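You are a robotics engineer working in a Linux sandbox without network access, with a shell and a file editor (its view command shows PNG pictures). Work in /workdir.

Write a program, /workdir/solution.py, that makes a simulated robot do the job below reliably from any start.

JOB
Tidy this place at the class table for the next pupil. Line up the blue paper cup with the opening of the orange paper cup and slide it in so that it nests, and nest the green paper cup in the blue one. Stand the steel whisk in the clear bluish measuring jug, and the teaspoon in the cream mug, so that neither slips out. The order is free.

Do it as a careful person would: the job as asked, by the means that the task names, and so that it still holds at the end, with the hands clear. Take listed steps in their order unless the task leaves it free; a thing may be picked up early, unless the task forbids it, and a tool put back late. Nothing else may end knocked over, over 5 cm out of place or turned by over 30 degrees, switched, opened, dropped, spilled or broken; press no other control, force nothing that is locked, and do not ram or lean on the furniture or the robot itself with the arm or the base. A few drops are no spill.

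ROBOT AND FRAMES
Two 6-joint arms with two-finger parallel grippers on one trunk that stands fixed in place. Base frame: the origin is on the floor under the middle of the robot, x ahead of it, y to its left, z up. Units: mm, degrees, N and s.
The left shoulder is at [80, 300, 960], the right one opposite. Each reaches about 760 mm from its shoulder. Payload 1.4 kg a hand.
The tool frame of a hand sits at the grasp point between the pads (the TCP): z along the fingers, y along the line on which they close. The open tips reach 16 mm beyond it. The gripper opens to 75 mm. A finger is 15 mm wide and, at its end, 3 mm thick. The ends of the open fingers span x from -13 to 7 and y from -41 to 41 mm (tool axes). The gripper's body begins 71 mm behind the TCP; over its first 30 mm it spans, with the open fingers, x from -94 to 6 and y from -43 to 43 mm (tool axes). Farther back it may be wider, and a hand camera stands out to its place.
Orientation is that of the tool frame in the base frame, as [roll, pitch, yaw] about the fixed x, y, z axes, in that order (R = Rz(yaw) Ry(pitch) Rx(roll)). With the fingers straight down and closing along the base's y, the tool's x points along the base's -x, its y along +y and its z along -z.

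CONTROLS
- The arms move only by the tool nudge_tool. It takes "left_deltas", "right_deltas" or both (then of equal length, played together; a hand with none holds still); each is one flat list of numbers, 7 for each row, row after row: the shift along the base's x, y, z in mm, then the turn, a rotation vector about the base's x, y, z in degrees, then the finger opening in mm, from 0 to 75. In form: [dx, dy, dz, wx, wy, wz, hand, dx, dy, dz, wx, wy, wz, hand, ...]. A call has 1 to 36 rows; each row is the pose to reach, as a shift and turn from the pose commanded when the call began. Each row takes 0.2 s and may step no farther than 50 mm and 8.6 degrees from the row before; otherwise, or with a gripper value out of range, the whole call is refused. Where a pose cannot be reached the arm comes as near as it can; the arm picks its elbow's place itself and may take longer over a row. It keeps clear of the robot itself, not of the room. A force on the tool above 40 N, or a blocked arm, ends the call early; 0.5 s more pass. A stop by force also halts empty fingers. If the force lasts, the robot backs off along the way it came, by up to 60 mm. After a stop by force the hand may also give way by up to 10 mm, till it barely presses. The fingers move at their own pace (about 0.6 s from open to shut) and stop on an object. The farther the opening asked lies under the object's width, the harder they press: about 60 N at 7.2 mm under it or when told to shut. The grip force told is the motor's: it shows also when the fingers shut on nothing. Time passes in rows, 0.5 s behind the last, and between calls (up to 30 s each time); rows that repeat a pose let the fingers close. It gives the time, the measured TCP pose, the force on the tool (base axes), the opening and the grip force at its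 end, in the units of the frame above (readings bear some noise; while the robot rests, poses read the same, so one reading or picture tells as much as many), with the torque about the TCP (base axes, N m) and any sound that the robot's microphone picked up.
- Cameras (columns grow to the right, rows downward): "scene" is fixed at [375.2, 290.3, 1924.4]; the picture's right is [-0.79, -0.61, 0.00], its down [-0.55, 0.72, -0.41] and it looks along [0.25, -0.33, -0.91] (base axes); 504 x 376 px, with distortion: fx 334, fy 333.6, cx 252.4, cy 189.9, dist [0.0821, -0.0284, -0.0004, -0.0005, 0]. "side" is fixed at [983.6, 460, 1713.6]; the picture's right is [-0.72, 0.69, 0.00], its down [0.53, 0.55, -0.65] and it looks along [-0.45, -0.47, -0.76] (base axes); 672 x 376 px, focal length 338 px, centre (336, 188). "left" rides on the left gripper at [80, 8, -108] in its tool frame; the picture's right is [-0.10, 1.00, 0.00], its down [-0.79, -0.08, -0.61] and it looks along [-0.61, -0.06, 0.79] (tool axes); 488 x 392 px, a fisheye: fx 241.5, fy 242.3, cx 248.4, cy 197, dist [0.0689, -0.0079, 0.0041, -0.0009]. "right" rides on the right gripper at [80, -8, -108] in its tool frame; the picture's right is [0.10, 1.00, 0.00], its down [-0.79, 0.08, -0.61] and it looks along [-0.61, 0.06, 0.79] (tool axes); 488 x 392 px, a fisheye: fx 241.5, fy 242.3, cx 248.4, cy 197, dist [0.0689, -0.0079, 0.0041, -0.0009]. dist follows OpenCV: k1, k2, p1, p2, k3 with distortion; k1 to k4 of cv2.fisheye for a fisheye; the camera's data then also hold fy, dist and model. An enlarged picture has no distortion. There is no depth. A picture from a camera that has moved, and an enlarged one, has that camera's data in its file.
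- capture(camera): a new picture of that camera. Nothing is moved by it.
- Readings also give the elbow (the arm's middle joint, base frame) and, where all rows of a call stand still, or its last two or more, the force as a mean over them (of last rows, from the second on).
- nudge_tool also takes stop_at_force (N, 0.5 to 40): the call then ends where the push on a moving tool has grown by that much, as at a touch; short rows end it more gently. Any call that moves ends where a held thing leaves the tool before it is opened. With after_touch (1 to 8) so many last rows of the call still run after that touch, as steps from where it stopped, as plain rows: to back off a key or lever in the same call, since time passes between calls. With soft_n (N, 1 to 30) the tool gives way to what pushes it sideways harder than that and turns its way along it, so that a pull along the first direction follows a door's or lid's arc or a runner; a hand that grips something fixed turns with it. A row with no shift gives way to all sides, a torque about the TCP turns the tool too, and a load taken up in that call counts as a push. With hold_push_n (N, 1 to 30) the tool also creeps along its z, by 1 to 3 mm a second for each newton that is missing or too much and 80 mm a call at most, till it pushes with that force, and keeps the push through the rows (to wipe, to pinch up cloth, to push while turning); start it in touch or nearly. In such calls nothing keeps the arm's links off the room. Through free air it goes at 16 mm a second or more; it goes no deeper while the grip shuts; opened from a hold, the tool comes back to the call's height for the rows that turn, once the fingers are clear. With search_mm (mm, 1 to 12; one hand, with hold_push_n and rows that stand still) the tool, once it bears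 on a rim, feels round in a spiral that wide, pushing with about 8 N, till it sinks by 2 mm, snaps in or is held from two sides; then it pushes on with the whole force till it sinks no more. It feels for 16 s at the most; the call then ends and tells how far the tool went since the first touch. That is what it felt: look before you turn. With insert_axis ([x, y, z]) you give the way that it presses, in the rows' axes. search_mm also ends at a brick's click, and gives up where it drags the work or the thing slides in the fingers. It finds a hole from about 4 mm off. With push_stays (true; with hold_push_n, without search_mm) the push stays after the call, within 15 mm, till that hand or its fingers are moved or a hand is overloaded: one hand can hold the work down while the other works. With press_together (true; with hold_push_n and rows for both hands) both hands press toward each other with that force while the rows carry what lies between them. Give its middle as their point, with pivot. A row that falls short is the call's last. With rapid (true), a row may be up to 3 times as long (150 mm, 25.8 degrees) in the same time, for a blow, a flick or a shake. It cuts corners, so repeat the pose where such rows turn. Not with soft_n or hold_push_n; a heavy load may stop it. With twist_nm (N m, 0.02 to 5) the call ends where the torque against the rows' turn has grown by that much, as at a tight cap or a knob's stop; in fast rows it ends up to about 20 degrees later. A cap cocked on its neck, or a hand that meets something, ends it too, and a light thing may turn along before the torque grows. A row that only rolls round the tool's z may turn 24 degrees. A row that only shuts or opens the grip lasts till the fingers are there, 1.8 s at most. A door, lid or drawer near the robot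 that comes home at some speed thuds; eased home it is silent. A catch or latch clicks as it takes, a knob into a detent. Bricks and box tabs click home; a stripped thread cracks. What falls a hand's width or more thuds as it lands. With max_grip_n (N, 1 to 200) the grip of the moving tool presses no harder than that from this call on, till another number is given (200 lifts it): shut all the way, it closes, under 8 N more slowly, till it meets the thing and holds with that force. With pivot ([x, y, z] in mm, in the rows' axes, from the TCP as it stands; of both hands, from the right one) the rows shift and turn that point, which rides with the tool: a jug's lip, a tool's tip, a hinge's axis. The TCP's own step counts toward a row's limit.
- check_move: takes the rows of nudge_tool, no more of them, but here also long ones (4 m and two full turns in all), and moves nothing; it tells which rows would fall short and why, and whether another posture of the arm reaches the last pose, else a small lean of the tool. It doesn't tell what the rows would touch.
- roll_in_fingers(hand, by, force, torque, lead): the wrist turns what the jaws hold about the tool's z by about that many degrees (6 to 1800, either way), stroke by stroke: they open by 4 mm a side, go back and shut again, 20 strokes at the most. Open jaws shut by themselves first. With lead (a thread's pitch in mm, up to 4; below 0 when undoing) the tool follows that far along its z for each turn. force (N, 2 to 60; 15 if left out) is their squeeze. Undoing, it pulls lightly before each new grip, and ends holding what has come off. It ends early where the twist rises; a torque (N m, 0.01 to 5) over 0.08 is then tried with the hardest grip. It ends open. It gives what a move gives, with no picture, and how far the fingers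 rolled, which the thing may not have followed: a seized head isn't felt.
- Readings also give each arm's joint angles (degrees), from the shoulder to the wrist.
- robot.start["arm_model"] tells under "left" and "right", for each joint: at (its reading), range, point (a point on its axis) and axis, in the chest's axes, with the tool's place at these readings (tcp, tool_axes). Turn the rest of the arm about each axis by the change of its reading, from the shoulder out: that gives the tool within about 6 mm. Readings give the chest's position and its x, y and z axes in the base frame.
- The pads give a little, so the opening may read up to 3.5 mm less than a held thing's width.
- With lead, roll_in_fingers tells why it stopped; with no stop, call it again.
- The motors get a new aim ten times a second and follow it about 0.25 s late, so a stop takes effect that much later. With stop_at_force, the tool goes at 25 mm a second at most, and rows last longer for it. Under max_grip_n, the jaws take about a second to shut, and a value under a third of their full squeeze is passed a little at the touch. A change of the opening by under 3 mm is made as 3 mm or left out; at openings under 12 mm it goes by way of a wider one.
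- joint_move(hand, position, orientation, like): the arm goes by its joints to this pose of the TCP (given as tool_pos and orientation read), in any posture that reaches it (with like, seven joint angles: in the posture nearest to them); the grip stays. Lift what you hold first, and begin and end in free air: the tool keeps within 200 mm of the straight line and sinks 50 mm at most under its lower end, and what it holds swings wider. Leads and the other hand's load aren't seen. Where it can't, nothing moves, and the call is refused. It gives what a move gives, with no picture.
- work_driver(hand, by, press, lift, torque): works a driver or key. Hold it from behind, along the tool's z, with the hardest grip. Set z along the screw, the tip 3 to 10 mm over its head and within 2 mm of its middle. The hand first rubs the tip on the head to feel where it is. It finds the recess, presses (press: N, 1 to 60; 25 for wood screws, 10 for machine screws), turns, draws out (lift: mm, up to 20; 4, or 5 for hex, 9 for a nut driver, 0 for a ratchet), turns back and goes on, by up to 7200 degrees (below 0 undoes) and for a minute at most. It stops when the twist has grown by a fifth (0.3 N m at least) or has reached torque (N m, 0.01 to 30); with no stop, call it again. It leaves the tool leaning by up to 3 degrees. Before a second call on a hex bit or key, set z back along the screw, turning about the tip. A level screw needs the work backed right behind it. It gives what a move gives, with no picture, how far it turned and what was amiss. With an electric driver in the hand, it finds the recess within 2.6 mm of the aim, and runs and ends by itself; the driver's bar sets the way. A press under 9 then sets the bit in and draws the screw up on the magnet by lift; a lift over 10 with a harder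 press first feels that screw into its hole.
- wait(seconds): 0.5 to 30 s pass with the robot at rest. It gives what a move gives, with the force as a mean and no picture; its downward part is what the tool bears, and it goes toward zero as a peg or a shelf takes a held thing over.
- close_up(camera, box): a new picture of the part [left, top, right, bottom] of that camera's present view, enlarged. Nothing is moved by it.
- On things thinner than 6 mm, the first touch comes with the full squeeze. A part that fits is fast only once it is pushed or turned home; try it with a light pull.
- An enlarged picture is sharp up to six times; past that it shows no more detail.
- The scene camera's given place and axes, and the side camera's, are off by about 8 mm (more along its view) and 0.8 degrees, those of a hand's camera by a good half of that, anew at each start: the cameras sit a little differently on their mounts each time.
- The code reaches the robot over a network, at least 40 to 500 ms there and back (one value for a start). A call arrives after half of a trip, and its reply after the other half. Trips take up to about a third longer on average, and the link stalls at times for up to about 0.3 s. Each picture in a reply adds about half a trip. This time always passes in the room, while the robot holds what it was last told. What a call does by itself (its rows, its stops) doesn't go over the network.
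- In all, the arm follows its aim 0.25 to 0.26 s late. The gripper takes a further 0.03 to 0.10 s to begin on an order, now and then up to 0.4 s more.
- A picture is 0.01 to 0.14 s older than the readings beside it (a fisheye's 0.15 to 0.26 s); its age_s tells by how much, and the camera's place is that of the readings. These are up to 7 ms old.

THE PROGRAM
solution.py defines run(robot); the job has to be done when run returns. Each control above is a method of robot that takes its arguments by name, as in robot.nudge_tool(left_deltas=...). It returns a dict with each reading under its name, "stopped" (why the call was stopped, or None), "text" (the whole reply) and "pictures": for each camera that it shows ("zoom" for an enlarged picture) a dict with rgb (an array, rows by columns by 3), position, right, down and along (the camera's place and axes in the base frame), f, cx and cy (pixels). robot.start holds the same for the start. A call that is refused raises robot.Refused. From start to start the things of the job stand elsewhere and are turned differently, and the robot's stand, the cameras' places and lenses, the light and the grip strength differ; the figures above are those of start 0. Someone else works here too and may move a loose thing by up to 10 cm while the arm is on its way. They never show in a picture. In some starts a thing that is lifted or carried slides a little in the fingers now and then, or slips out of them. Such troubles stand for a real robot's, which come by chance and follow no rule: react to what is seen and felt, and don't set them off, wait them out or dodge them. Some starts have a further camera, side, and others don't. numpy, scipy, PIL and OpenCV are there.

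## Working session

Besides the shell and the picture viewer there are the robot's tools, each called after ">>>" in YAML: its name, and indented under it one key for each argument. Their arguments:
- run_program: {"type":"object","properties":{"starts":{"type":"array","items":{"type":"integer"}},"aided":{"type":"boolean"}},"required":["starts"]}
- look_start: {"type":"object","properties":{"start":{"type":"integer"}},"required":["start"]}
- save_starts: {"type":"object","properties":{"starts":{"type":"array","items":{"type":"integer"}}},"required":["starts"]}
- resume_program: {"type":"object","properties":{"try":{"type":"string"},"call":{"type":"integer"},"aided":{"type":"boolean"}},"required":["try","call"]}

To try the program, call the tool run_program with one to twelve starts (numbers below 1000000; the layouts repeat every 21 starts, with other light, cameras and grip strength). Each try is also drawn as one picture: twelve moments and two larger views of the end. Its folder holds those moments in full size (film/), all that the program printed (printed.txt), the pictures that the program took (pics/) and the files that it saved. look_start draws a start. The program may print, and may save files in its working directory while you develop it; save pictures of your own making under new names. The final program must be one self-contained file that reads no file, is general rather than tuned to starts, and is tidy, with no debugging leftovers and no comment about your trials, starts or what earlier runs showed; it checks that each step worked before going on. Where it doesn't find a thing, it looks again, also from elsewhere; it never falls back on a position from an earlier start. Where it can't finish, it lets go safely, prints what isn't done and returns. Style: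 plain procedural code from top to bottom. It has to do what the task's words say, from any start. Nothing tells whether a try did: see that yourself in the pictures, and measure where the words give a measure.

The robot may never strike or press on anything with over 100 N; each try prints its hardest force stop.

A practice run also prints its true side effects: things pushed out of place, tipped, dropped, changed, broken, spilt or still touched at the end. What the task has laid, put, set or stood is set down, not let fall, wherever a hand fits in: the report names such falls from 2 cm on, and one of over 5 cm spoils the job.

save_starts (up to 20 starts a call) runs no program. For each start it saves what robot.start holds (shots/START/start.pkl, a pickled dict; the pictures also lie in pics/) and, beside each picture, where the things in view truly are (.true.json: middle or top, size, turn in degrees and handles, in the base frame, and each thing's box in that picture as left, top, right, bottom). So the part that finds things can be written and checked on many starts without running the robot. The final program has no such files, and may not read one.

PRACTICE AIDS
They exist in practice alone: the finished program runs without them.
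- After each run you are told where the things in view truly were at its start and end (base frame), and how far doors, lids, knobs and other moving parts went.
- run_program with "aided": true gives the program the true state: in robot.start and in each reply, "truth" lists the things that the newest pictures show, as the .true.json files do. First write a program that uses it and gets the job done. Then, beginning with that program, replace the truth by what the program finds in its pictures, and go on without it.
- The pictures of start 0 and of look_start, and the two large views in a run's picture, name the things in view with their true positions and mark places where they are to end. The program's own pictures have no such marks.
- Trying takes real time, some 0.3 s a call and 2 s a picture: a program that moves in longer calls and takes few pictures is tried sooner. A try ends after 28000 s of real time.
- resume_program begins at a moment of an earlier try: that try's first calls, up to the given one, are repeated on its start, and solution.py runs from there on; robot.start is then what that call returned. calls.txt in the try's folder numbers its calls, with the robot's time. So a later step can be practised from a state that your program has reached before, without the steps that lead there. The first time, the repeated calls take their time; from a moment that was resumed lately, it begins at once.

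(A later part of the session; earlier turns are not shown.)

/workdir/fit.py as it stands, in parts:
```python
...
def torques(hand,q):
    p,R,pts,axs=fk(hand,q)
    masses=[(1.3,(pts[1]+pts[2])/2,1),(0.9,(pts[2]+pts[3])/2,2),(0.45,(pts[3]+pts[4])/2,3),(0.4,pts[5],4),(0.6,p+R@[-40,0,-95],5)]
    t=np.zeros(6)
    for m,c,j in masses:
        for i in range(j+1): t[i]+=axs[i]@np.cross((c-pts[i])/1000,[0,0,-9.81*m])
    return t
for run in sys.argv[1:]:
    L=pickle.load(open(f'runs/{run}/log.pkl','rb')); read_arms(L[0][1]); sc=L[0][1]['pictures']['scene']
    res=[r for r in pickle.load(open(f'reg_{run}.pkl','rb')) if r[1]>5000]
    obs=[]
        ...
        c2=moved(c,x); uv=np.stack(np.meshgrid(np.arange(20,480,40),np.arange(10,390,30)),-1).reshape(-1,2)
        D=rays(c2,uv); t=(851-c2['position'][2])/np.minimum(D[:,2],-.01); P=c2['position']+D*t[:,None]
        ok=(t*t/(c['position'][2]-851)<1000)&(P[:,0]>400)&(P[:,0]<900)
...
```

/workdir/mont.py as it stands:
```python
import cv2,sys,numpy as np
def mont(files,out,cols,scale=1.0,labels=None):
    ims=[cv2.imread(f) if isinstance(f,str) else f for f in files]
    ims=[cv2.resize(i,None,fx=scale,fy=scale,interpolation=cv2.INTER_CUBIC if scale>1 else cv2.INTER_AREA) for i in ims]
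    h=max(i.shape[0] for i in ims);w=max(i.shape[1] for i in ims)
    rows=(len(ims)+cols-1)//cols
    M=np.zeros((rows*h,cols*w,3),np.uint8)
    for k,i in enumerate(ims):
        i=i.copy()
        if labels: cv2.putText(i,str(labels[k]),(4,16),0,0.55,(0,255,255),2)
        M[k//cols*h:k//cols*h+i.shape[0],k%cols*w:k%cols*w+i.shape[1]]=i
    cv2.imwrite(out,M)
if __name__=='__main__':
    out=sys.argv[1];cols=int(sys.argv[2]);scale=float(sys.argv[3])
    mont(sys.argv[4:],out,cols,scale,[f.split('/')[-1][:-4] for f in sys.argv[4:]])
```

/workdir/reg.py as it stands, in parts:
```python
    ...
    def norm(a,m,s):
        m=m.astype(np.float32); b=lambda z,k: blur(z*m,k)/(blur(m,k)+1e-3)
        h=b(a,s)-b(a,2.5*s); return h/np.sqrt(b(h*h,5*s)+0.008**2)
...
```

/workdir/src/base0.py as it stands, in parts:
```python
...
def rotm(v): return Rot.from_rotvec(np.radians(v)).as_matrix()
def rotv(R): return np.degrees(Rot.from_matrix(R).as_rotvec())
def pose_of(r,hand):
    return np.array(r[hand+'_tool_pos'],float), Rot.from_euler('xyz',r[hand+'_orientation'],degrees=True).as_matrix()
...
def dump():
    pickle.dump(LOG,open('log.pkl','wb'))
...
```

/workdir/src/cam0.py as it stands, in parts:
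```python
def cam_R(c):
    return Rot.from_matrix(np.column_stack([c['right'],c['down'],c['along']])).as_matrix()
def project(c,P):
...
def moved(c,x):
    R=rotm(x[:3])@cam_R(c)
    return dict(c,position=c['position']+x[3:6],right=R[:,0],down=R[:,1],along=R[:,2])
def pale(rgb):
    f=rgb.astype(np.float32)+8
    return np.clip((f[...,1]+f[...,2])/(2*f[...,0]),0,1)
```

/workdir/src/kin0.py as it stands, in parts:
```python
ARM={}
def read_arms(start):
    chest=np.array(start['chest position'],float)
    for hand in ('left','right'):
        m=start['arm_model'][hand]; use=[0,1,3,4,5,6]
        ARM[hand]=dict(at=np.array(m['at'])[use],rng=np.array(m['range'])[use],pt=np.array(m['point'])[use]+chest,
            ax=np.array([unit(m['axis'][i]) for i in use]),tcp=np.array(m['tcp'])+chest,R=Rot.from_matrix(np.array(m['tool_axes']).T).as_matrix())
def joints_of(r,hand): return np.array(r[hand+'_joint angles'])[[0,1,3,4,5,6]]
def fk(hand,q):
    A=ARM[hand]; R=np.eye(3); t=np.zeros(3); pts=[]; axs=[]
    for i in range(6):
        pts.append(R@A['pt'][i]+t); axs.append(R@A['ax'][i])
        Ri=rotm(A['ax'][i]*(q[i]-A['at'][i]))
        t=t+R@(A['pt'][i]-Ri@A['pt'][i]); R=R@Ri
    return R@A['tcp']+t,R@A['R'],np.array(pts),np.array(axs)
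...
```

```bash
cd /workdir; cat > fit2.py <<'E'
src=open('fit.py').read(); exec(src[:src.index('for run in')])
names=dict(off=(6,4),mount_r=(3,.6),mount_t=(3,5),sag=(6,np.array([.1,.3,.5,1,2,2])),lash=(6,.5),base_t=(3,15),base_r=(3,1),tool_r=(3,3),world_t=(3,5))
for run in sys.argv[1:]:
    L=pickle.load(open(f'runs/{run}/log.pkl','rb')); read_arms(L[0][1])
    for H in ('left','right'):
        res=[r for r in pickle.load(open(f'reg_{run}.pkl','rb')) if r[1]>7000 and r[0]==H]
        obs=[]
        for hand,s,x,sd,c,r in res:
            c2=moved(c,x); q=joints_of(r,hand)
            p0,R0,pts,axs=fk(hand,q)
            obs.append((c,q,c2,torques(hand,q),p0,R0))
        def resid(v,keys,detail=False):
            P={k:np.zeros(n) for k,(n,s) in names.items()}; i=0; pri=[]
            for k in keys: n,s=names[k]; P[k]=v[i:i+n]; i+=n; pri.append(P[k]/s)
            out=[]
            for c,q,c2,tq,p0,R0 in obs:
                p1,R1,_,_=fk(H,q+P['off']+P['sag']*tq+P['lash']*np.tanh(tq/.05))
                b=ARM[H]['pt'][0]; B=rotm(P['base_r']); p1=b+B@(p1-b)+P['base_t']; R1=B@R1
                Rc=R1@rotm(P['mount_r'])@R0.T@cam_R(c); pc=p1+R1@(R0.T@(c['position']-p0)+P['mount_t'])
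                e=np.r_[rotv(cam_R(c2)@Rc.T),c2['position']-pc]
                out.append(e/[.15,.15,.1,.8,.8,.8])
            if detail: return P,np.array(out)*[.15,.15,.1,.8,.8,.8]
            return np.concatenate(out+pri)
        for keys in (['off','mount_r','mount_t'],['off','mount_r','mount_t','base_t'],['off','mount_r','mount_t','base_t','sag'],['off','mount_r','mount_t','base_t','base_r','sag','lash']):
            f=least_squares(resid,np.zeros(sum(names[k][0] for k in keys)),args=(keys,))
            P,e=resid(f.x,keys,True)
            print(run,H,'cost %.0f'%f.cost,'rms',np.round(np.sqrt((e**2).mean(0)),2),' '.join(k+str(np.round(P[k],2 if k in('sag','lash') else 1)) for k in keys))
E
python3 fit2.py 005_start2 005_start7 | tr -s ' '
```

```text
005_start2 left cost 413 rms [0.26 0.19 0.18 2.32 3.83 3.5 ] off[ 0.6 -3.3 3.8 -3.3 0.8 1.9] mount_r[-0.8 -0.1 0.2] mount_t[ 3.2 -3.8 -3.8]
005_start2 left cost 69 rms [0.28 0.13 0.19 0.38 0.58 0.78] off[-0. 0.2 -0.5 -2.7 0.4 1.3] mount_r[-0.8 -0.1 0.1] mount_t[ 2.6 -3.7 -5.6] base_t[-15.6 0.2 -0.8]
005_start2 left cost 49 rms [0.26 0.11 0.12 0.27 0.59 0.77] off[-0.1 -0.3 -1.2 -2.8 0.5 1.3] mount_r[-0.8 -0. 0.1] mount_t[ 2.6 -3.8 -4.6] base_t[-15.8 -0.1 -0.4] sag[0. 0.04 0.15 0.19 2.37 0.72]
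005_start2 left cost 23 rms [0.06 0.06 0.11 0.33 0.67 0.33] off[-0.1 0.5 -0.5 -2.9 0.1 1.4] mount_r[-0.8 -0.1 0.1] mount_t[ 2.7 -3.8 -5.6] base_t[-12.8 0.5 -2.3] base_r[ 0.1 -1. 0. ] sag[-0. 0.03 0.05 0.45 1.21 0.29] lash[-0. 0.01 -0.01 -0.04 0.08 0.37]
005_start2 right cost 162 rms [0.23 0.15 0.37 1.06 1.7 1.51] off[ 0.5 -0.9 1.5 -1.8 0.7 -0.2] mount_r[-0.2 -0.3 0.1] mount_t[ 9.9 -2.8 1.3]
005_start2 right cost 127 rms [0.21 0.15 0.36 0.8 0.88 1.24] off[ 0.1 0. 0. -1.3 0.5 -0.5] mount_r[-0.2 -0.3 0. ] mount_t[ 9.4 -3.6 4.7] base_t[-7.1 1.3 1.5]
005_start2 right cost 114 rms [0.22 0.14 0.33 0.71 0.8 1.23] off[ 0. -0.1 0.9 -2.2 0.4 -0.5] mount_r[-0.2 -0.2 0.1] mount_t[ 9.5 -3.6 5.5] base_t[-7.6 1.6 2.3] sag[-0. 0.01 -0.14 0.92 1.47 -1.29]
005_start2 right cost 98 rms [0.09 0.11 0.32 0.73 0.91 1.17] off[ 0. 0.2 1.3 -2. 0.4 -0.5] mount_r[-0.2 -0.2 0. ] mount_t[ 9.6 -3.6 5.4] base_t[-4.8 2.5 0.6] base_r[ 0.3 -0.9 0. ] sag[ 0. 0.03 -0.16 0.89 2.72 -0.1 ] lash[-0. 0. 0.02 -0.03 -0.09 -0.04]
005_start7 left cost 169 rms [0.32 0.17 0.17 1.19 2.28 1.72] off[ 0.6 -1.5 2. -1.8 0.3 -1.3] mount_r[ 0.2 0.1 -0.1] mount_t[ 1.1 6.6 -0.5]
005_start7 left cost 78 rms [0.33 0.14 0.18 0.45 0.57 0.8 ] off[ 0. 0.1 0.2 -1.8 -0. -1.8] mount_r[ 0.2 0.1 -0.1] mount_t[ 0.9 6.4 -0.5] base_t[-8.7 -1.4 1.6]
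005_start7 left cost 58 rms [0.31 0.12 0.12 0.3 0.54 0.81] off[-0. -0.3 -0.7 -1.9 0. -1.9] mount_r[ 0.2 0.1 -0.1] mount_t[1. 6.3 0.6] base_t[-9. -1.8 2. ] sag[0. 0.04 0.17 0.1 2.41 0.36]
005_start7 left cost 22 rms [0.07 0.06 0.12 0.32 0.55 0.48] off[-0.1 0.6 0.1 -1.9 -0.3 -1.8] mount_r[ 0.2 0.1 -0.2] mount_t[ 1.1 6.3 -0.5] base_t[-5.4 -1.4 -0.3] base_r[ 0.1 -1.2 0. ] sag[-0. 0.04 0.06 0.34 1.47 0.27] lash[ 0. 0.01 0. -0.03 0.05 0.34]
005_start7 right cost 633 rms [0.24 0.29 0.23 3.1 6.67 3.36] off[-0.8 5.8 -7.4 9. -0.8 -0.3] mount_r[-0.1 0.5 0. ] mount_t[-2.5 -6.2 6.7]
005_start7 right cost 70 rms [0.17 0.13 0.22 0.94 0.83 1.21] off[ 0.6 0.6 -2.2 9.1 -0.2 0.8] mount_r[0.1 0.3 0.1] mount_t[-2.8 -3.4 -1.5] base_t[ 29.9 -5.3 -16.5]
005_start7 right cost 61 rms [0.15 0.11 0.2 0.75 0.85 1.25] off[ 0.6 1.2 -2.3 8.9 -0.3 0.8] mount_r[0.1 0.3 0.1] mount_t[-2.6 -3.4 -1.1] base_t[ 29.3 -5.3 -16.1] sag[ 0. -0.07 -0.02 0.32 1.55 0.07]
005_start7 right cost 40 rms [0.07 0.14 0.14 0.75 0.95 0.73] off[ 0.6 1.2 -1.9 8.8 0.3 0.5] mount_r[0.1 0.3 0.1] mount_t[-2.5 -3.2 -1. ] base_t[ 30. -2.4 -16.7] base_r[ 0.7 -0.2 0. ] sag[-0. -0.04 -0.06 0.39 1.22 0.22] lash[ 0. 0.02 -0.03 0.14 0.04 0.27]
```

```bash
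cd /workdir
cat > t.py <<'E'
for f in ('base0','kin0','cam0'): exec(open(f'src/{f}.py').read())
from mont import mont
L=pickle.load(open('runs/005_start2/log.pkl','rb')); read_arms(L[0][1])
for i,(t,r) in enumerate(L):
    if t in('left','right') and i%3==0:
        a=pose_of(L[i-2][1],t); b=pose_of(L[i-1][1],t); c=pic(r)
        print(t,np.round(b[0]-a[0],1),np.round(rotv(b[1]@a[1].T),1),np.round((c['position']-b[0])@b[1],1),L[i-1][1][t+'_ft_force'])
ims=[]
for s in range(0,20,4):
    d=pickle.load(open(f'shots/{s}/start.pkl','rb'))
    for h in ('left','right'):
        c=d['pictures'][h]; p,R=pose_of(d,h); print(s,h,c['f'],c['cx'],c['cy'],c['dist'],np.round((c['position']-p)@R,1))
        im=cv2.resize(c['rgb'][120:240,140:360],None,fx=2,fy=2,interpolation=cv2.INTER_CUBIC)
        for x in(7,-13):
          for y in (-39,39):
            u=(project(c,p+R@[x,y,16])-[140,120]+.5)*2-.5; cv2.circle(im,tuple(int(round(v)) for v in u),2,(0,255,0),-1)
        ims.append(im[...,::-1])
mont(ims,'v/a.png',4)
E
python3 t.py
```

```text
0 left 241.5 248.4 197.0 [ 0.0689 -0.0079  0.0041 -0.0009] [  79.6    9.  -108.2]
0 right 241.5 248.4 197.0 [ 0.0689 -0.0079  0.0041 -0.0009] [  80.4   -7.2 -108. ]
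4 left 241.5 248.4 197.0 [ 0.0689 -0.0079  0.0041 -0.0009] [  80.5    8.9 -108. ]
4 right 241.5 248.4 197.0 [ 0.0689 -0.0079  0.0041 -0.0009] [  80.7   -8.3 -108. ]
8 left 241.5 248.4 197.0 [ 0.0689 -0.0079  0.0041 -0.0009] [  81.     6.9 -108.2]
8 right 241.5 248.4 197.0 [ 0.0689 -0.0079  0.0041 -0.0009] [  79.4   -8.7 -107.9]
12 left 241.5 248.4 197.0 [ 0.0689 -0.0079  0.0041 -0.0009] [  79.3    6.7 -108.1]
12 right 241.5 248.4 197.0 [ 0.0689 -0.0079  0.0041 -0.0009] [  78.8   -8.1 -107.8]
16 left 241.5 248.4 197.0 [ 0.0689 -0.0079  0.0041 -0.0009] [  79.1    7.5 -108. ]
16 right 241.5 248.4 197.0 [ 0.0689 -0.0079  0.0041 -0.0009] [  79.4   -7.1 -108.3]
```

View /workdir/v/a.png

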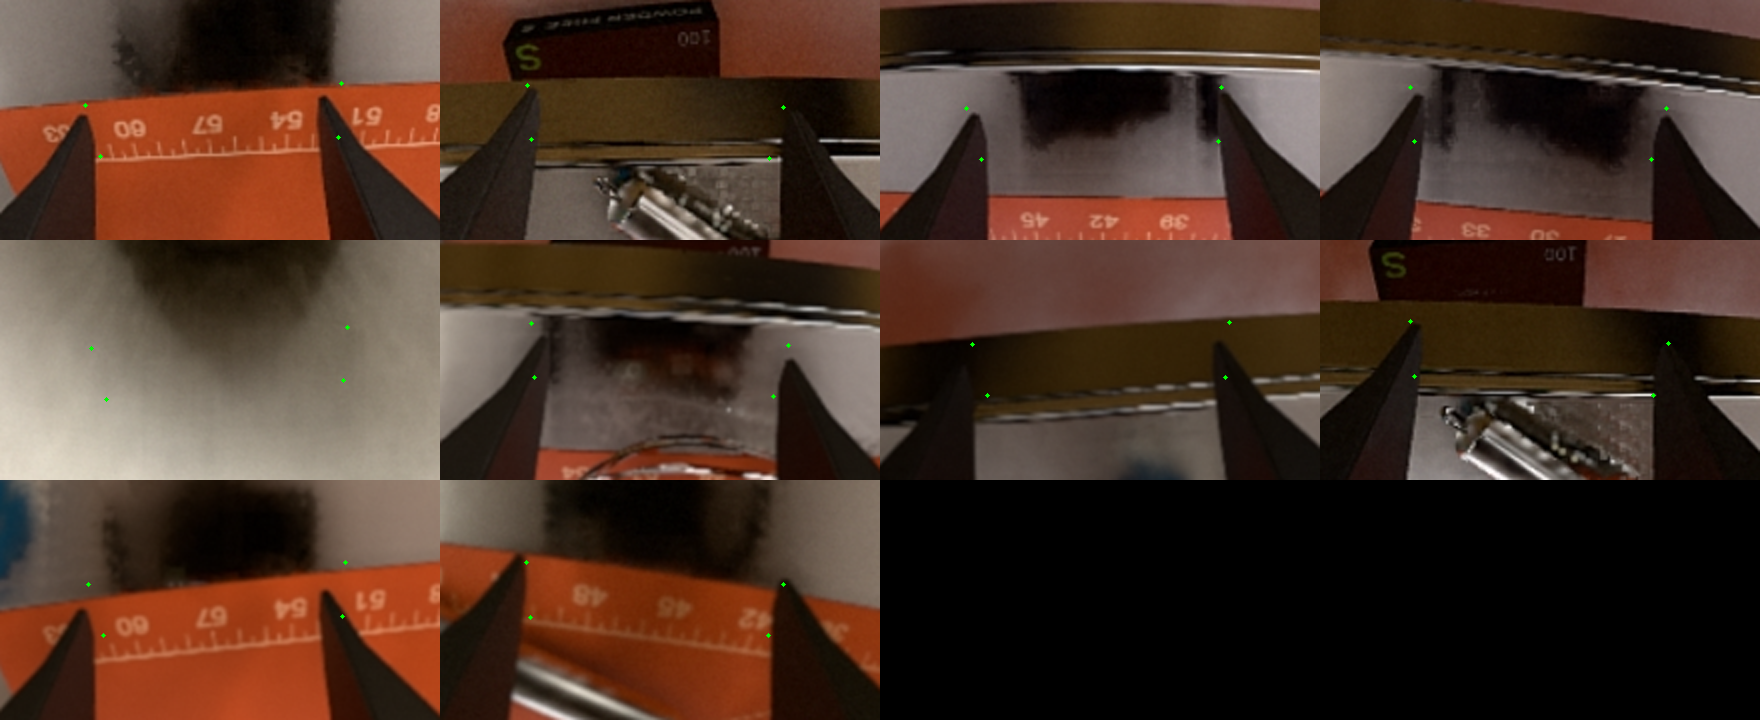

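```bash
cd /workdir; cat > t.py <<'E'
for f in ('base0','kin0','cam0'): exec(open(f'src/{f}.py').read())
L=pickle.load(open('runs/005_start2/log.pkl','rb')); read_arms(L[0][1])
for i,(t,r) in enumerate(L):
    if t in('left','right') and i%2==0:
        a=pose_of(L[i-2][1],t); b=pose_of(L[i-1][1],t); c=pic(r)
        print(t,np.round(b[0]-a[0],1),np.round(rotv(b[1]@a[1].T),1),np.round((c['position']-b[0])@b[1],1),np.round(rotv(b[1].T@cam_R(c)),1),L[i-1][1][t+'_ft_force'])
print(L[-2][1].keys(), pic(L[-2][1]).keys())
print(str(L[-2][1].get('truth'))[:500])
E
python3 t.py
```

```text
left [ 0.1 -0.5 -0.2] [ 0.  -0.  -0.1] [  78.8    7.4 -107.3] [-28.3 -31.3  91.7] [-4.5, 0.2, -3.3]
left [-0.2 -0.1  0.4] [ 0.  -0.1  0. ] [  79.1    7.5 -107.3] [-28.3 -31.4  91.8] [3.1, 0.0, 2.0]
left [0.  0.1 0. ] [-0.  -0.1  0. ] [  78.7    8.1 -107.5] [-28.3 -31.4  91.7] [3.1, -1.2, 2.2]
left [-0.5 -1.1  0.1] [0. 0. 0.] [  79.6    8.8 -107.7] [-28.4 -31.6  91.7] [-2.4, 1.5, -1.9]
left [0. 0. 0.] [-0.2 -0.  -0. ] [  78.9    7.9 -107.4] [-28.3 -31.4  91.7] [4.5, -0.4, 4.5]
left [0.1 0.  0.3] [-0.1 -0.1 -0. ] [  79.2    8.4 -107.6] [-28.4 -31.5  91.7] [-3.8, 3.3, -3.9]
left [ 0.  -0.1  0.1] [0. 0. 0.] [  79.2    9.1 -107.7] [-28.5 -31.5  91.7] [-2.9, 3.6, -3.0]
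right [0.5 0.3 1.3] [ 0.1 -0.2 -0.1] [  79.5   -7.3 -107.7] [-30.5 -27.7  81.1] [-1.4, -1.6, -3.9]
right [ 0.1 -0.1 -0.4] [-0.2 -0.  -0.1] [  78.6   -7.8 -107.6] [-30.5 -27.7  81.1] [-5.2, -1.0, -2.2]
right [0.  0.  0.2] [ 0.1 -0.1 -0.1] [  80.4   -7.3 -107.7] [-30.6 -27.8  81. ] [3.0, 2.0, 1.2]
right [ 0.1 -0.2 -0.1] [-0.   0.1 -0. ] [  79.2   -7.  -108. ] [-30.4 -27.8  81. ] [-2.8, -1.0, -2.1]
right [ 0.1 -0.1 -0.1] [0. 0. 0.] [  79.   -8. -108.] [-30.5 -27.6  81.1] [-3.9, -1.5, -2.0]
right [ 0.  -0.1 -0.1] [0. 0. 0.] [  78.9   -7.6 -107.7] [-30.5 -27.7  81.1] [3.1, 1.5, 1.1]
right [0.  0.1 0. ] [0. 0. 0.] [  80.7   -7.6 -107.4] [-30.6 -27.8  81. ] [2.5, -1.5, 1.8]
dict_keys(['stopped', 'text', 'taken', 'truth', 'pictures']) dict_keys(['position', 'right', 'down', 'along', 'f', 'cx', 'cy', 'fy', 'dist', 'model', 'age_s', 'rgb'])
[{'name': 'paper cup', 'centre': [430.0, 211.0, 902.0], 'size': [82.0, 78.0, 100.0], 'yaw': -174.0, 'tilt': 0, 'foot_top_z': [851.0, 952.0]}, {'name': 'paper cup', 'centre': [712.0, 145.0, 902.0], 'size': [82.0, 78.0, 100.0], 'yaw': 153.0, 'tilt': 0, 'foot_top_z': [851.0, 952.0]}, {'name': 'paper cup', 'centre': [609.0, 290.0, 902.0], 'size': [82.0, 78.0, 100.0], 'yaw': 110.0, 'tilt': 0, 'foot_top_z': [851.0, 952.0]}, {'name': 'whisk', 'centre': [526.0, -254.0, 877.0], 'size': [289.0, 56.0, 53.0
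```

```bash
cd /workdir; cat > src/10_geom.py <<'E'
"""Nest three paper cups, stand a whisk in a jug and a teaspoon in a mug.

The program first calibrates the arms against the overhead camera by matching hand
camera pictures to a map of the table. It then finds each thing by its shape, plans
reachable and collision-free moves, looks again just before each grasp and release,
and checks the result of every step. Lengths are in mm and angles in degrees.
"""
from itertools import product
from types import SimpleNamespace

import cv2
import numpy as np
from scipy.optimize import least_squares

UP = np.array([0.0, 0.0, 1.0])
HANDS = ("left", "right")
SIDE = {"left": 1, "right": -1}

# The table top and the part of it that is searched (x from, x to, y from, y to).
TABLE = 851.0
AREA = (230, 960, -640, 640)


# ---------------------------------------------------------------- geometry

def unit(v):
    return np.asarray(v, float) / max(np.linalg.norm(v), 1e-9)


def cross(a, b):
    return np.array([a[1] * b[2] - a[2] * b[1], a[2] * b[0] - a[0] * b[2], a[0] * b[1] - a[1] * b[0]])


def turn(vector):
    """Rotation matrix of a rotation vector."""
    return cv2.Rodrigues(np.radians(np.asarray(vector, float)))[0]


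def turn_of(matrix):
    """Rotation vector of a rotation matrix."""
    return np.degrees(cv2.Rodrigues(matrix)[0].ravel())


def heading(azimuth):
    return np.array([np.cos(np.radians(azimuth)), np.sin(np.radians(azimuth)), 0.0])


def azimuth_of(v):
    return np.degrees(np.arctan2(v[1], v[0]))


def angle_between(a, b):
    return np.degrees(np.arccos(np.clip(unit(a) @ unit(b), -1, 1)))


def aim(azimuth, pitch, roll=0.0):
    """Tool axes with the fingers toward the azimuth, pitched down from level."""
    y = heading(azimuth + 90)
    z = turn(y * pitch) @ heading(azimuth)
    return np.column_stack([cross(y, z), y, z]) @ turn([0, 0, roll])


def blend(a, b, share):
    """The pose that lies the given share of the way from pose a to pose b."""
    return a[0] + (b[0] - a[0]) * share, turn(turn_of(b[1] @ a[1].T) * share) @ a[1]


def blur(image, sigma):
    return cv2.GaussianBlur(image, (0, 0), sigma)


def disc(radius):
    return cv2.getStructuringElement(cv2.MORPH_ELLIPSE, (2 * radius + 1, 2 * radius + 1))


# ---------------------------------------------------------------- cameras

def picture_of(reply):
    return with_axes(next(iter(reply["pictures"].values())))


def with_axes(picture):
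    u, _, vt = np.linalg.svd(np.column_stack([picture["right"], picture["down"], picture["along"]]))
    return dict(picture, position=np.asarray(picture["position"], float), axes=u @ vt)


def shifted(camera, error):
    """The camera turned by error[:3] and moved by error[3:]."""
    return dict(camera, axes=turn(error[:3]) @ camera["axes"], position=camera["position"] + error[3:])


def project(camera, points):
    """Pixels of points of the base frame."""
    local = (np.asarray(points, float) - camera["position"]) @ camera["axes"]
    x, y, z = local[..., 0], local[..., 1], local[..., 2]
    if camera.get("model") == "fisheye":
        r = np.maximum(np.hypot(x, y), 1e-9)
        angle = np.minimum(np.arctan2(r, z), 1.6)
        gain = angle * fisheye_gain(camera, angle) / r
        x, y = x * gain, y * gain
    else:
        x, y = x / np.maximum(z, 1), y / np.maximum(z, 1)
        if camera.get("model") == "radial":
            x, y = distort(camera, x, y)
    return np.stack([camera["cx"] + camera["f"] * x, camera["cy"] + camera.get("fy", camera["f"]) * y], -1)


def fisheye_gain(camera, angle):
    k, a2 = camera["dist"], angle * angle
    return 1 + a2 * (k[0] + a2 * (k[1] + a2 * (k[2] + a2 * k[3])))


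def distort(camera, x, y):
    k1, k2, p1, p2, k3 = camera["dist"]
    r2 = np.minimum(x * x + y * y, 2)
    gain = 1 + r2 * (k1 + r2 * (k2 + r2 * k3))
    return (x * gain + 2 * p1 * x * y + p2 * (r2 + 2 * x * x),
            y * gain + 2 * p2 * x * y + p1 * (r2 + 2 * y * y))


def sight_lines(camera, pixels):
    """Directions (base frame) through pixels of a fisheye or an undistorted picture."""
    x = (pixels[..., 0] - camera["cx"]) / camera["f"]
    y = (pixels[..., 1] - camera["cy"]) / camera.get("fy", camera["f"])
    z = np.ones_like(x)
    if camera.get("model") == "fisheye":
        r = angle = np.maximum(np.hypot(x, y), 1e-9)
        for _ in range(6):
            angle = r / fisheye_gain(camera, angle)
        z = r / np.tan(angle)
    lines = np.stack([x, y, z], -1)
    return lines / np.linalg.norm(lines, axis=-1, keepdims=True) @ camera["axes"].T


def on_level(origin, lines, height):
    """Where sight lines meet the level plane at this height."""
    return origin + lines * ((height - origin[2]) / np.minimum(lines[..., 2:], -0.01))


def pixel_grid(camera):
    rows, columns = camera["rgb"].shape[:2]
    return np.stack(np.meshgrid(np.arange(columns), np.arange(rows)), -1).astype(float)


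def level_grid(box, height, step=1.0):
    """Points of a level plane; rows run along x and columns along y."""
    x, y = np.meshgrid(np.arange(box[0], box[1], step), np.arange(box[2], box[3], step), indexing="ij")
    return np.stack([x, y, np.full_like(x, height)], -1)


def sample(camera, points, image):
    """Values of an image of this camera at a 2-d array of points, and which are in view."""
    pixels = project(camera, points).astype(np.float32)
    u, v = pixels[..., 0], pixels[..., 1]
    inside = (u >= 0) & (u <= image.shape[1] - 1) & (v >= 0) & (v <= image.shape[0] - 1)
    return cv2.remap(image, u, v, cv2.INTER_LINEAR, borderMode=cv2.BORDER_REPLICATE), inside


def paleness(rgb):
    """Near 1 for white and grey, near 0.3 for the orange mats, whatever the brightness."""
    rgb = rgb.astype(np.float32) + 8
    return (rgb[..., 1] + rgb[..., 2]) / (2 * rgb[..., 0])
E
cat > src/20_arm.py <<'E'


# ---------------------------------------------------------------- arm model

# Link lengths, the forearm's fixed bend and the TCP's place beside and beyond the wrist.
HIP, UPPER_ARM, FOREARM, WRIST, BEND = 20.0, 264.0, 252.3, 74.0, 13.77
TCP_ASIDE, TCP_BEYOND = 44.0, 166.3
JOINTS = [0, 1, 3, 4, 5, 6]
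# How far each joint gives under gravity, in degrees per metre of lever (the last: its play).
SAG = np.array([0.0, 0.9, 1.1, 5.0, 10.0, 0.3])
# Expected size of an arm's errors: joint offsets, base turn and shift, camera turn and shift.
ARM_SPREAD = np.array([0.7, 0.8, 1.2, 5, 0.7, 2] + [0.7, 0.9, 0.5, 20, 6, 12] + [0.5] * 3 + [5] * 3)


def describe_arm(start, hand):
    model = start["arm_model"][hand]
    base = np.array(model["point"][0]) * [1, 1, 0] + start["chest position"]
    camera = with_axes(start["pictures"][hand])
    position, axes = read_pose(start, hand)
    limits = np.array(model["range"], float)[JOINTS]
    limits[2, 0] = BEND + 8
    return SimpleNamespace(
        hand=hand, side=SIDE[hand], base=base, limits=limits, error=np.zeros(18),
        lens=((camera["position"] - position) @ axes, axes.T @ camera["axes"]),
        grip=75.0, tips=None, held=None)


def read_pose(reading, hand):
    roll, pitch, yaw = reading[hand + "_orientation"]
    axes = turn([0, 0, yaw]) @ turn([0, pitch, 0]) @ turn([roll, 0, 0])
    return np.array(reading[hand + "_tool_pos"], float), axes


def ideal_chain(arm, q):
    """Shoulder, elbow, wrist, wrist crossing and TCP, and the tool's axes, of a faultless arm."""
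    out = heading(-arm.side * q[0])
    angles = np.radians([q[1], q[1] + q[2] - BEND, q[1] + q[2] + q[3], q[1] + q[2] + q[3] + 90])
    upper, fore, link, x0 = np.outer(np.sin(angles), out) + np.outer(np.cos(angles), UP)
    swing, roll = np.radians([arm.side * (q[4] - 90), -arm.side * q[5]])
    z = link * np.cos(swing) + cross(UP, out) * np.sin(swing)
    x = x0 * np.cos(roll) + cross(z, x0) * np.sin(roll)
    links = [arm.base + HIP * out, UPPER_ARM * upper, FOREARM * fore, WRIST * link, TCP_ASIDE * x + TCP_BEYOND * z]
    return np.cumsum(links, 0), np.column_stack([x, cross(z, x), z])


def ideal_joints(arm, position, axes):
    """Joint angles of a faultless arm for a pose; out of reach shows as a straight elbow."""
    x, z = axes[:, 0], axes[:, 2]
    centre = position - TCP_ASIDE * x - TCP_BEYOND * z - arm.base
    azimuth = azimuth_of(centre)
    out = heading(azimuth)
    link = np.arctan2(z @ out, z[2]) % (2 * np.pi)
    swing = np.arcsin(np.clip(z @ cross(UP, out), -1, 1))
    reach, rise = centre @ out - HIP - WRIST * np.sin(link), centre[2] - WRIST * np.cos(link)
    cosine = (reach ** 2 + rise ** 2 - UPPER_ARM ** 2 - FOREARM ** 2) / (2 * UPPER_ARM * FOREARM)
    elbow = np.arccos(np.clip(cosine, -1, 1))
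    shoulder = np.arctan2(reach, rise) - np.arctan2(FOREARM * np.sin(elbow), UPPER_ARM + FOREARM * np.cos(elbow))
    x0 = out * np.cos(link) - UP * np.sin(link)
    roll = np.arctan2(x @ cross(z, x0), x @ x0)
    shoulder, elbow, link, swing, roll = np.degrees([shoulder, elbow, link, swing, roll])
    return np.array([-arm.side * azimuth, shoulder, elbow + BEND, link - shoulder - elbow - BEND,
                     90 + arm.side * swing, -arm.side * roll])


def joint_slip(arm, q):
    """True joint angles less those that the motors read."""
    (shoulder, elbow, wrist, centre, _), axes = ideal_chain(arm, q)
    out, hand = heading(-arm.side * q[0]), centre + 70 * axes[:, 2]
    swing_lever = 70 * arm.side * np.sin(np.radians(arm.side * (q[4] - 90))) * (centre - wrist)[2] / WRIST
    levers = np.array([0, (centre - shoulder) @ out, (centre - elbow) @ out, (hand - wrist) @ out, swing_lever, 0]) / 1000
    levers[5] = np.tanh(arm.side * axes[2, 1] * 5)
    return arm.error[:6] + SAG * levers


def chain(arm, q):
    """Like ideal_chain, for true joint angles on the arm's true base."""
    points, axes = ideal_chain(arm, q)
    tilt = turn(arm.error[6:9])
    return (points - arm.base) @ tilt.T + arm.base + arm.error[9:12], tilt @ axes


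def pose_at(arm, q):
    points, axes = chain(arm, q)
    return points[-1], axes


def joints_for(arm, pose):
    """True joint angles for a true pose."""
    tilt = turn(arm.error[6:9])
    return ideal_joints(arm, (pose[0] - arm.base - arm.error[9:12]) @ tilt + arm.base, tilt.T @ pose[1])


def true_joints(arm, pose_read):
    q = ideal_joints(arm, *pose_read)
    return q + joint_slip(arm, q)


def pose_to_command(arm, q):
    points, axes = ideal_chain(arm, q - joint_slip(arm, q - arm.error[:6]))
    return points[-1], axes


def joint_room(arm, q):
    """Degrees left to the nearest joint limit."""
    q = q - arm.error[:6]
    return min((q - arm.limits[:, 0]).min(), (arm.limits[:, 1] - q).min())


def camera_on(arm, pose, picture):
    """The picture's camera as it truly sits on a hand at this pose."""
    return dict(picture, position=pose[0] + pose[1] @ (arm.lens[0] + arm.error[15:18]),
                axes=pose[1] @ turn(arm.error[12:15]) @ arm.lens[1])


def true_camera(arm, picture):
    axes = picture["axes"] @ arm.lens[1].T
    q = true_joints(arm, (picture["position"] - axes @ arm.lens[0], axes))
    return camera_on(arm, pose_at(arm, q), picture)


# ---------------------------------------------------------------- moving

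def joints_now(s, arm):
    return true_joints(arm, read_pose(s.reading, arm.hand))


def pose_now(s, arm):
    return pose_at(arm, joints_now(s, arm))


def send(s, arm, rows, **options):
    """Play rows of (shift, turn); gives the reason of a stop, if there was one."""
    flat = [float(v) for shift, rotation in rows for v in (*shift, *rotation, arm.grip)]
    s.reading = s.robot.nudge_tool(**{arm.hand + "_deltas": flat}, **options)
    return s.reading["stopped"]


def follow(s, arm, postures, pace=40.0, **options):
    """Go through these postures by the joints, at about pace mm a row."""
    q, poses = joints_now(s, arm), [read_pose(s.reading, arm.hand)]
    fine = [a + (b - a) * share for a, b in zip([q] + postures, postures)
            for share in np.linspace(0, 1, 2 + int(np.abs(b - a).max() / 0.5))[1:]]
    last = poses[0]
    for pose in (pose_to_command(arm, f) for f in fine):
        if (np.linalg.norm(pose[0] - poses[-1][0]) > pace
                or np.linalg.norm(turn_of(pose[1] @ poses[-1][1].T)) > min(pace / 4, 8)):
            poses.append(last)
        last = pose
    poses.append(last)
    for first in range(0, len(poses) - 1, 18):
        origin = poses[first]
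        rows = [(p - origin[0], turn_of(r @ origin[1].T)) for p, r in poses[first + 1:first + 19]]
        stopped = send(s, arm, rows, **options)
        if stopped:
            return stopped
    return None


def settle(s, arm, q, within=1.2, tries=4):
    """Work off the lag of the soft joints until the hand is at this posture."""
    for _ in range(tries):
        (p, r), (p_now, r_now) = pose_at(arm, q), pose_now(s, arm)
        if np.linalg.norm(p - p_now) < within and np.linalg.norm(turn_of(r @ r_now.T)) < within:
            return None
        stopped = follow(s, arm, [q], 15)
        if stopped:
            return stopped
    return None


def set_grip(s, arm, opening, **options):
    arm.grip = float(opening)
    send(s, arm, [(np.zeros(3), np.zeros(3))] * 3, **options)
    return s.reading[arm.hand + "_grip_width"]
E
cat > src/30_calib.py <<'E'


# ---------------------------------------------------------------- calibration

SCENE_SPREAD = np.array([0.5, 0.5, 0.3, 5, 5, 10])
# The corner of an open fingertip that stands out in the hand camera's picture (tool axes).
FINGERTIPS = np.array([[3.0, -39.5, 16.0], [3.0, 39.5, 16.0]])
# Views of the table for the left hand (x, y, z, azimuth, pitch, roll); the right mirrors them.
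CALIBRATION_VIEWS = [
    (440, 170, 1075, -20, 65, 0), (480, 230, 1065, -10, 60, 80), (660, 160, 1060, -5, 28, 85),
    (610, 130, 1050, -15, 42, 0), (470, 0, 1060, -25, 45, -80), (400, 60, 1060, -65, 50, -15)]
PARKED = np.array([-62.0, -12, 82, 72, 90, 0])


def scene_camera(s, picture):
    return shifted(picture, s.scene_error)


def zoom(s, middle, width, height):
    """An enlarged part of the overhead picture, as it is taken (uncorrected)."""
    rows, columns = s.scene["rgb"].shape[:2]
    width, height = min(width, columns), min(height, rows)
    left, top = np.clip(middle[0] - width / 2, 0, columns - width), np.clip(middle[1] - height / 2, 0, rows - height)
    return picture_of(s.robot.close_up(camera="scene", box=[int(v) for v in (left, top, left + width, top + height)]))


def photograph_table(s):
    """Overlapping overhead pictures of the work area, at about a pixel per millimetre."""
    rows, columns = s.scene["rgb"].shape[:2]
    pixels = project(s.scene, level_grid((AREA[0] + 80, AREA[1] - 80, AREA[2] + 120, AREA[3] - 120), TABLE, 25))
    pixels = pixels[(pixels > 0).all(-1) & (pixels < [columns, rows]).all(-1)]
    size = np.array([columns, rows]) * s.scene["f"] / (s.scene["position"][2] - TABLE + 100)
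    low, high = pixels.min(0), pixels.max(0)
    counts = np.maximum(np.ceil((high - low - 0.1 * size) / (0.9 * size)), 1).astype(int)
    middles = [np.linspace(a + w / 2, b - w / 2, n) for a, b, w, n in zip(low, high, size, counts)]
    return [zoom(s, middle, *size) for middle in product(*middles)
            if (np.abs(pixels - middle) < 0.42 * size).all(-1).sum() > 8]


def mosaic(cameras, points):
    """The pictures laid over these points, with their exposures evened out, and what is covered."""
    total, weight = np.zeros(points.shape, np.float32), np.zeros(points.shape[:2], np.float32)
    for camera in cameras:
        colour, inside = sample(camera, points, camera["rgb"])
        colour, shared = colour.astype(np.float32) + 1, inside & (weight > 0)
        if shared.sum() > 500:
            colour *= np.median(total[shared] / weight[shared][:, None] / colour[shared], 0)
        share = np.minimum(cv2.distanceTransform(inside.astype(np.uint8), cv2.DIST_L2, 3), 30)
        total += colour * share[..., None]
        weight += share
    return total / np.maximum(weight, 1e-6)[..., None], weight > 0


def mat_pixels(rgb):
    return (paleness(rgb) < 0.56) & (rgb[..., 0] > 70) & (rgb[..., 1] < 0.56 * rgb[..., 0])


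def map_table(s):
    """A top view of the mats' print, against which the hand cameras find their places."""
    rgb, covered = mosaic([scene_camera(s, tile) for tile in s.tiles], level_grid(AREA, TABLE))
    mats = cv2.morphologyEx((mat_pixels(rgb) & covered).astype(np.uint8), cv2.MORPH_OPEN, disc(3))
    usable = cv2.dilate(cv2.morphologyEx(mats, cv2.MORPH_CLOSE, disc(7)), disc(5)) & covered
    s.table = SimpleNamespace(print=blur(np.minimum(paleness(rgb), 0.75), 0.8), usable=usable.astype(np.uint8),
                              camera=scene_camera(s, s.scene), error=s.scene_error.copy())


def contrast(image, mask, sigma):
    """The image's detail at one scale, evened out to the same strength everywhere."""
    mask = mask.astype(np.float32)

    def mean(values, width):
        return blur(values * mask, width) / (blur(mask, width) + 1e-3)

    detail = mean(image, sigma) - mean(image, 2.5 * sigma)
    return detail / np.sqrt(mean(detail * detail, 5 * sigma) + 0.008 ** 2) * mask


def lit_pixels(picture):
    return cv2.erode((picture["rgb"].max(-1) > 60).astype(np.uint8), disc(2))


def seen_sharply(camera, points):
    """Table points that are near enough, and not seen at too flat an angle."""
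    return ((points - camera["position"]) ** 2).sum(-1) < 1200 * (camera["position"][2] - TABLE)


def rough_places(s, camera, pivot, wide):
    """The likeliest errors of a hand camera's place, by sliding its top view over the table map."""
    step, reach = 2, 30 if wide else 10
    grid = level_grid(AREA, TABLE, step)[reach:-reach, reach:-reach]
    table = contrast(cv2.resize(s.table.print, None, fx=1 / step, fy=1 / step, interpolation=cv2.INTER_AREA),
                     s.table.usable[::step, ::step], 1.2)
    image = np.dstack([np.minimum(paleness(camera["rgb"]), 0.75), lit_pixels(camera)]).astype(np.float32)
    sideways, found = unit(cross(UP, pivot - s.arms["left"].base * [1, np.sign(pivot[1]) or 1, 1])), []
    tries = product(np.arange(-10, 11, 2.5), (-2.5, 0, 2.5), (-16, 0, 16)) if wide else product((-1.5, 0, 1.5), [0], [0])
    for tilt, twist, lift in tries:
        rotation = sideways * tilt + UP * twist
        lever = camera["position"] - pivot
        error = np.r_[rotation, turn(rotation) @ lever - lever + UP * lift]
        view, inside = sample(shifted(camera, error), grid, image)
        mask = inside & (view[..., 1] > 0.9) & seen_sharply(camera, grid)
        scores = cv2.matchTemplate(table, contrast(view[..., 0], mask, 1.2), cv2.TM_CCORR)
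        _, score, _, (column, row) = cv2.minMaxLoc(scores)
        found.append((score, error + np.array([0, 0, 0, row - reach, column - reach, 0]) * step))
    return [error for _, error in sorted(found, key=lambda f: -f[0])[:3 if wide else 1]]


def match_patches(s, camera, lines, sigma):
    """Pair patches of a hand picture with the table map: pixels, table points and their weights."""
    points = on_level(camera["position"], lines @ camera["axes"].T, TABLE)
    u, v = (points[..., 1] - AREA[2]).astype(np.float32), (points[..., 0] - AREA[0]).astype(np.float32)
    mask = cv2.remap(s.table.usable, u, v, cv2.INTER_NEAREST) & lit_pixels(camera) & seen_sharply(camera, points)
    expected = contrast(cv2.remap(s.table.print, u, v, cv2.INTER_LINEAR), mask, sigma)
    seen = contrast(np.minimum(paleness(camera["rgb"]), 0.75), mask, sigma)
    core = cv2.erode(mask, disc(1))
    slope_v, slope_u = np.gradient((expected + seen) / 2) * core

    def cells(values):
        return cv2.blur(values.astype(np.float32), (21, 21))[8::16, 8::16]

    likeness = cells(expected * seen) / np.sqrt(cells(expected ** 2) * cells(seen ** 2) + 1e-3)
    keep = (likeness > (0.6 if sigma < 1.2 else 0.25)) & (cells(core) > 0.4)
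    slopes = (slope_u, slope_v)
    tensor = np.stack([np.stack([cells(a * b)[keep] for a in slopes], -1) for b in slopes], -1)
    pull = np.stack([cells(a * (expected - seen))[keep] for a in slopes], -1)
    size = np.trace(tensor, axis1=1, axis2=2)[:, None, None] + 1e-9
    tensor, pull = tensor / size + 0.01 * np.eye(2), pull / size[:, 0]
    pixels = pixel_grid(camera)[8::16, 8::16][keep] + np.linalg.solve(tensor, pull[..., None])[..., 0]
    return pixels, points[8::16, 8::16][keep], np.linalg.cholesky(tensor) * likeness[keep][:, None, None] ** 2


def patch_misfit(camera, pixels, points, weights):
    return np.einsum("ni,nij->nj", project(camera, points) - pixels, weights)


def register(s, arm, picture, wide):
    """Match a hand picture to the table map; gives the patches that agree, or None."""
    camera = true_camera(arm, picture)
    lines = sight_lines(dict(camera, axes=np.eye(3)), pixel_grid(camera))
    pivot, best = camera["position"] - camera["axes"] @ arm.lens[1].T @ arm.lens[0], None
    for error in rough_places(s, camera, pivot, wide):
        for sigma in (3, 3, 2, 2, 2, 1.3, 1.3, 0.9, 0.9):
            patches = match_patches(s, shifted(camera, error), lines, sigma)
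            if len(patches[0]) < 10:
                break
            error = least_squares(
                lambda e, e0=error: np.r_[patch_misfit(shifted(camera, e), *patches).ravel(), (e - e0) / [3, 3, 3, 10, 10, 10]],
                error, loss="soft_l1", f_scale=0.3 * sigma, max_nfev=8).x
        else:
            agree = np.linalg.norm(patch_misfit(shifted(camera, error), *patches), axis=1) < 0.5
            if agree.sum() >= 40 and (best is None or agree.sum() > len(best[0])):
                best = [part[agree] for part in patches]
    if best is None:
        return None
    lines = (best[1] - s.table.camera["position"]) @ s.table.camera["axes"]
    return SimpleNamespace(arm=arm, picture=picture, pixels=best[0], scene_lines=lines, weights=best[2])


def find_fingertips(arm, pictures):
    """Pixels of the open fingertips: the tops of the two wedges that never show the mat's colour."""
    rgb = np.array([blur(picture["rgb"].astype(np.float32), 0.6) for picture in pictures])
    redness = (rgb[..., 0] - rgb[..., 2]).max(0)
    tips = []
    for u, v in project(camera_on(arm, (np.zeros(3), np.eye(3)), pictures[0]), FINGERTIPS).astype(int):
        window = redness[v - 22:v + 36, u - 24:u + 25]
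        _, labels = cv2.connectedComponents((window < 0.5 * np.percentile(window, 70)).astype(np.uint8))
        finger = np.bincount(labels[-1], minlength=2)[1:].argmax() + 1
        rows, columns = np.nonzero(labels == finger)
        if len(rows) < 40 or rows.min() == 0 or (rows < rows.min() + 4).sum() > 30:
            return None
        top = rows < rows.min() + 2
        tips.append([u - 24 + columns[top].mean(), v - 22 + rows.min() - 0.5])
    return np.array(tips)


def view_misfit(s, view):
    scene = scene_camera(s, s.scene)
    points = on_level(scene["position"], view.scene_lines @ scene["axes"].T, TABLE)
    return patch_misfit(true_camera(view.arm, view.picture), view.pixels, points, view.weights)


def adjust(s):
    """Fit the errors of the overhead camera and of both arms to all registered views."""
    spread = np.r_[SCENE_SPREAD, ARM_SPREAD, ARM_SPREAD]

    def misfit(values):
        s.scene_error, s.arms["left"].error, s.arms["right"].error = np.split(values * spread, [6, 24])
        parts = [values] + [view_misfit(s, view).ravel() / 1.5 for view in s.views]
        for arm in s.arms.values():
            if arm.tips is not None:
                camera = camera_on(arm, (np.zeros(3), np.eye(3)), s.first[arm.hand])
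                parts.append((project(camera, FINGERTIPS) - arm.tips).ravel() / 0.7)
        return np.concatenate(parts)

    start = np.r_[s.scene_error, s.arms["left"].error, s.arms["right"].error] / spread
    misfit(least_squares(misfit, start, method="lm", max_nfev=400).x)
E
cat > dev.py <<'E'
import glob,pickle,time,sys,json
for f in sorted(glob.glob('/workdir/src/[1-9]0_*.py')): exec(compile(open(f).read(),f,'exec'))
np.set_printoptions(suppress=True,linewidth=200,precision=2)
sys.path.insert(0,'/workdir')
from mont import mont
def save(name,im): cv2.imwrite(name,np.ascontiguousarray(np.clip(im,0,255).astype(np.uint8)[...,::-1] if im.ndim==3 else np.clip(im,0,255).astype(np.uint8)))
def fresh(start):
    return SimpleNamespace(reading=start,scene=with_axes(start['pictures']['scene']),first={h:with_axes(start['pictures'][h]) for h in HANDS},arms={h:describe_arm(start,h) for h in HANDS},scene_error=np.zeros(6),views=[],things={})
E
cat > t.py <<'E'
exec(open('dev.py').read())
run=sys.argv[1]
L=pickle.load(open(f'runs/{run}/log.pkl','rb')); s=fresh(L[0][1])
for t,r in L[1:6]:
    a=s.arms['right']; q=np.array(r['right_joint angles'])[JOINTS]; p,R=read_pose(r,'right'); P,A=ideal_chain(a,q)
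    assert np.abs(P[-1]-p).max()<1.5 and np.abs(A-R).max()<.01 and np.abs(ideal_joints(a,P[-1],A)-q).max()<1e-6
s.tiles=[picture_of(r) for t,r in L if t=='tile']; map_table(s)
for i,(t,r) in enumerate(L):
    if t in HANDS:
        t0=time.time(); arm=s.arms[t]; n=sum(v.arm is arm for v in s.views)
        v=register(s,arm,picture_of(r),n<1); t1=time.time()
        if v:
            e0=np.sqrt((view_misfit(s,v)**2).sum(1).mean()); s.views.append(v); adjust(s)
            print(t,len(v.pixels),'%.2f -> %.2f'%(e0,np.sqrt((view_misfit(s,v)**2).sum(1).mean())),'%.1fs %.1fs'%(t1-t0,time.time()-t1))
        else: print(t,None)
print(s.scene_error)
for h,a in s.arms.items():
    print(a.error)
    tips=find_fingertips(a,[picture_of(r) for t,r in L if t==h][::3]); print(tips)
    if tips is not None:
        c=camera_on(a,(np.zeros(3),np.eye(3)),s.first[h]); d=sight_lines(c,tips); print(c['position']+d*((16-c['position'][2])/d[:,2:]))
pickle.dump(s,open(f'cal_{run}.pkl','wb'))
E
python3 t.py 005_start2 > /tmp/a.txt 2>&1 & python3 t.py 005_start7 > /tmp/b.txt 2>&1; wait; paste /tmp/a.txt /tmp/b.txt
```

```text
Traceback (most recent call last):	Traceback (most recent call last):
  File "/workdir/t.py", line 5, in <module>	  File "/workdir/t.py", line 5, in <module>
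    a=s.arms['right']; q=np.array(r['right_joint angles'])[JOINTS]; p,R=read_pose(r,'right'); P,A=ideal_chain(a,q)	    a=s.arms['right']; q=np.array(r['right_joint angles'])[JOINTS]; p,R=read_pose(r,'right'); P,A=ideal_chain(a,q)
KeyError: 'right_joint angles'	KeyError: 'right_joint angles'
```

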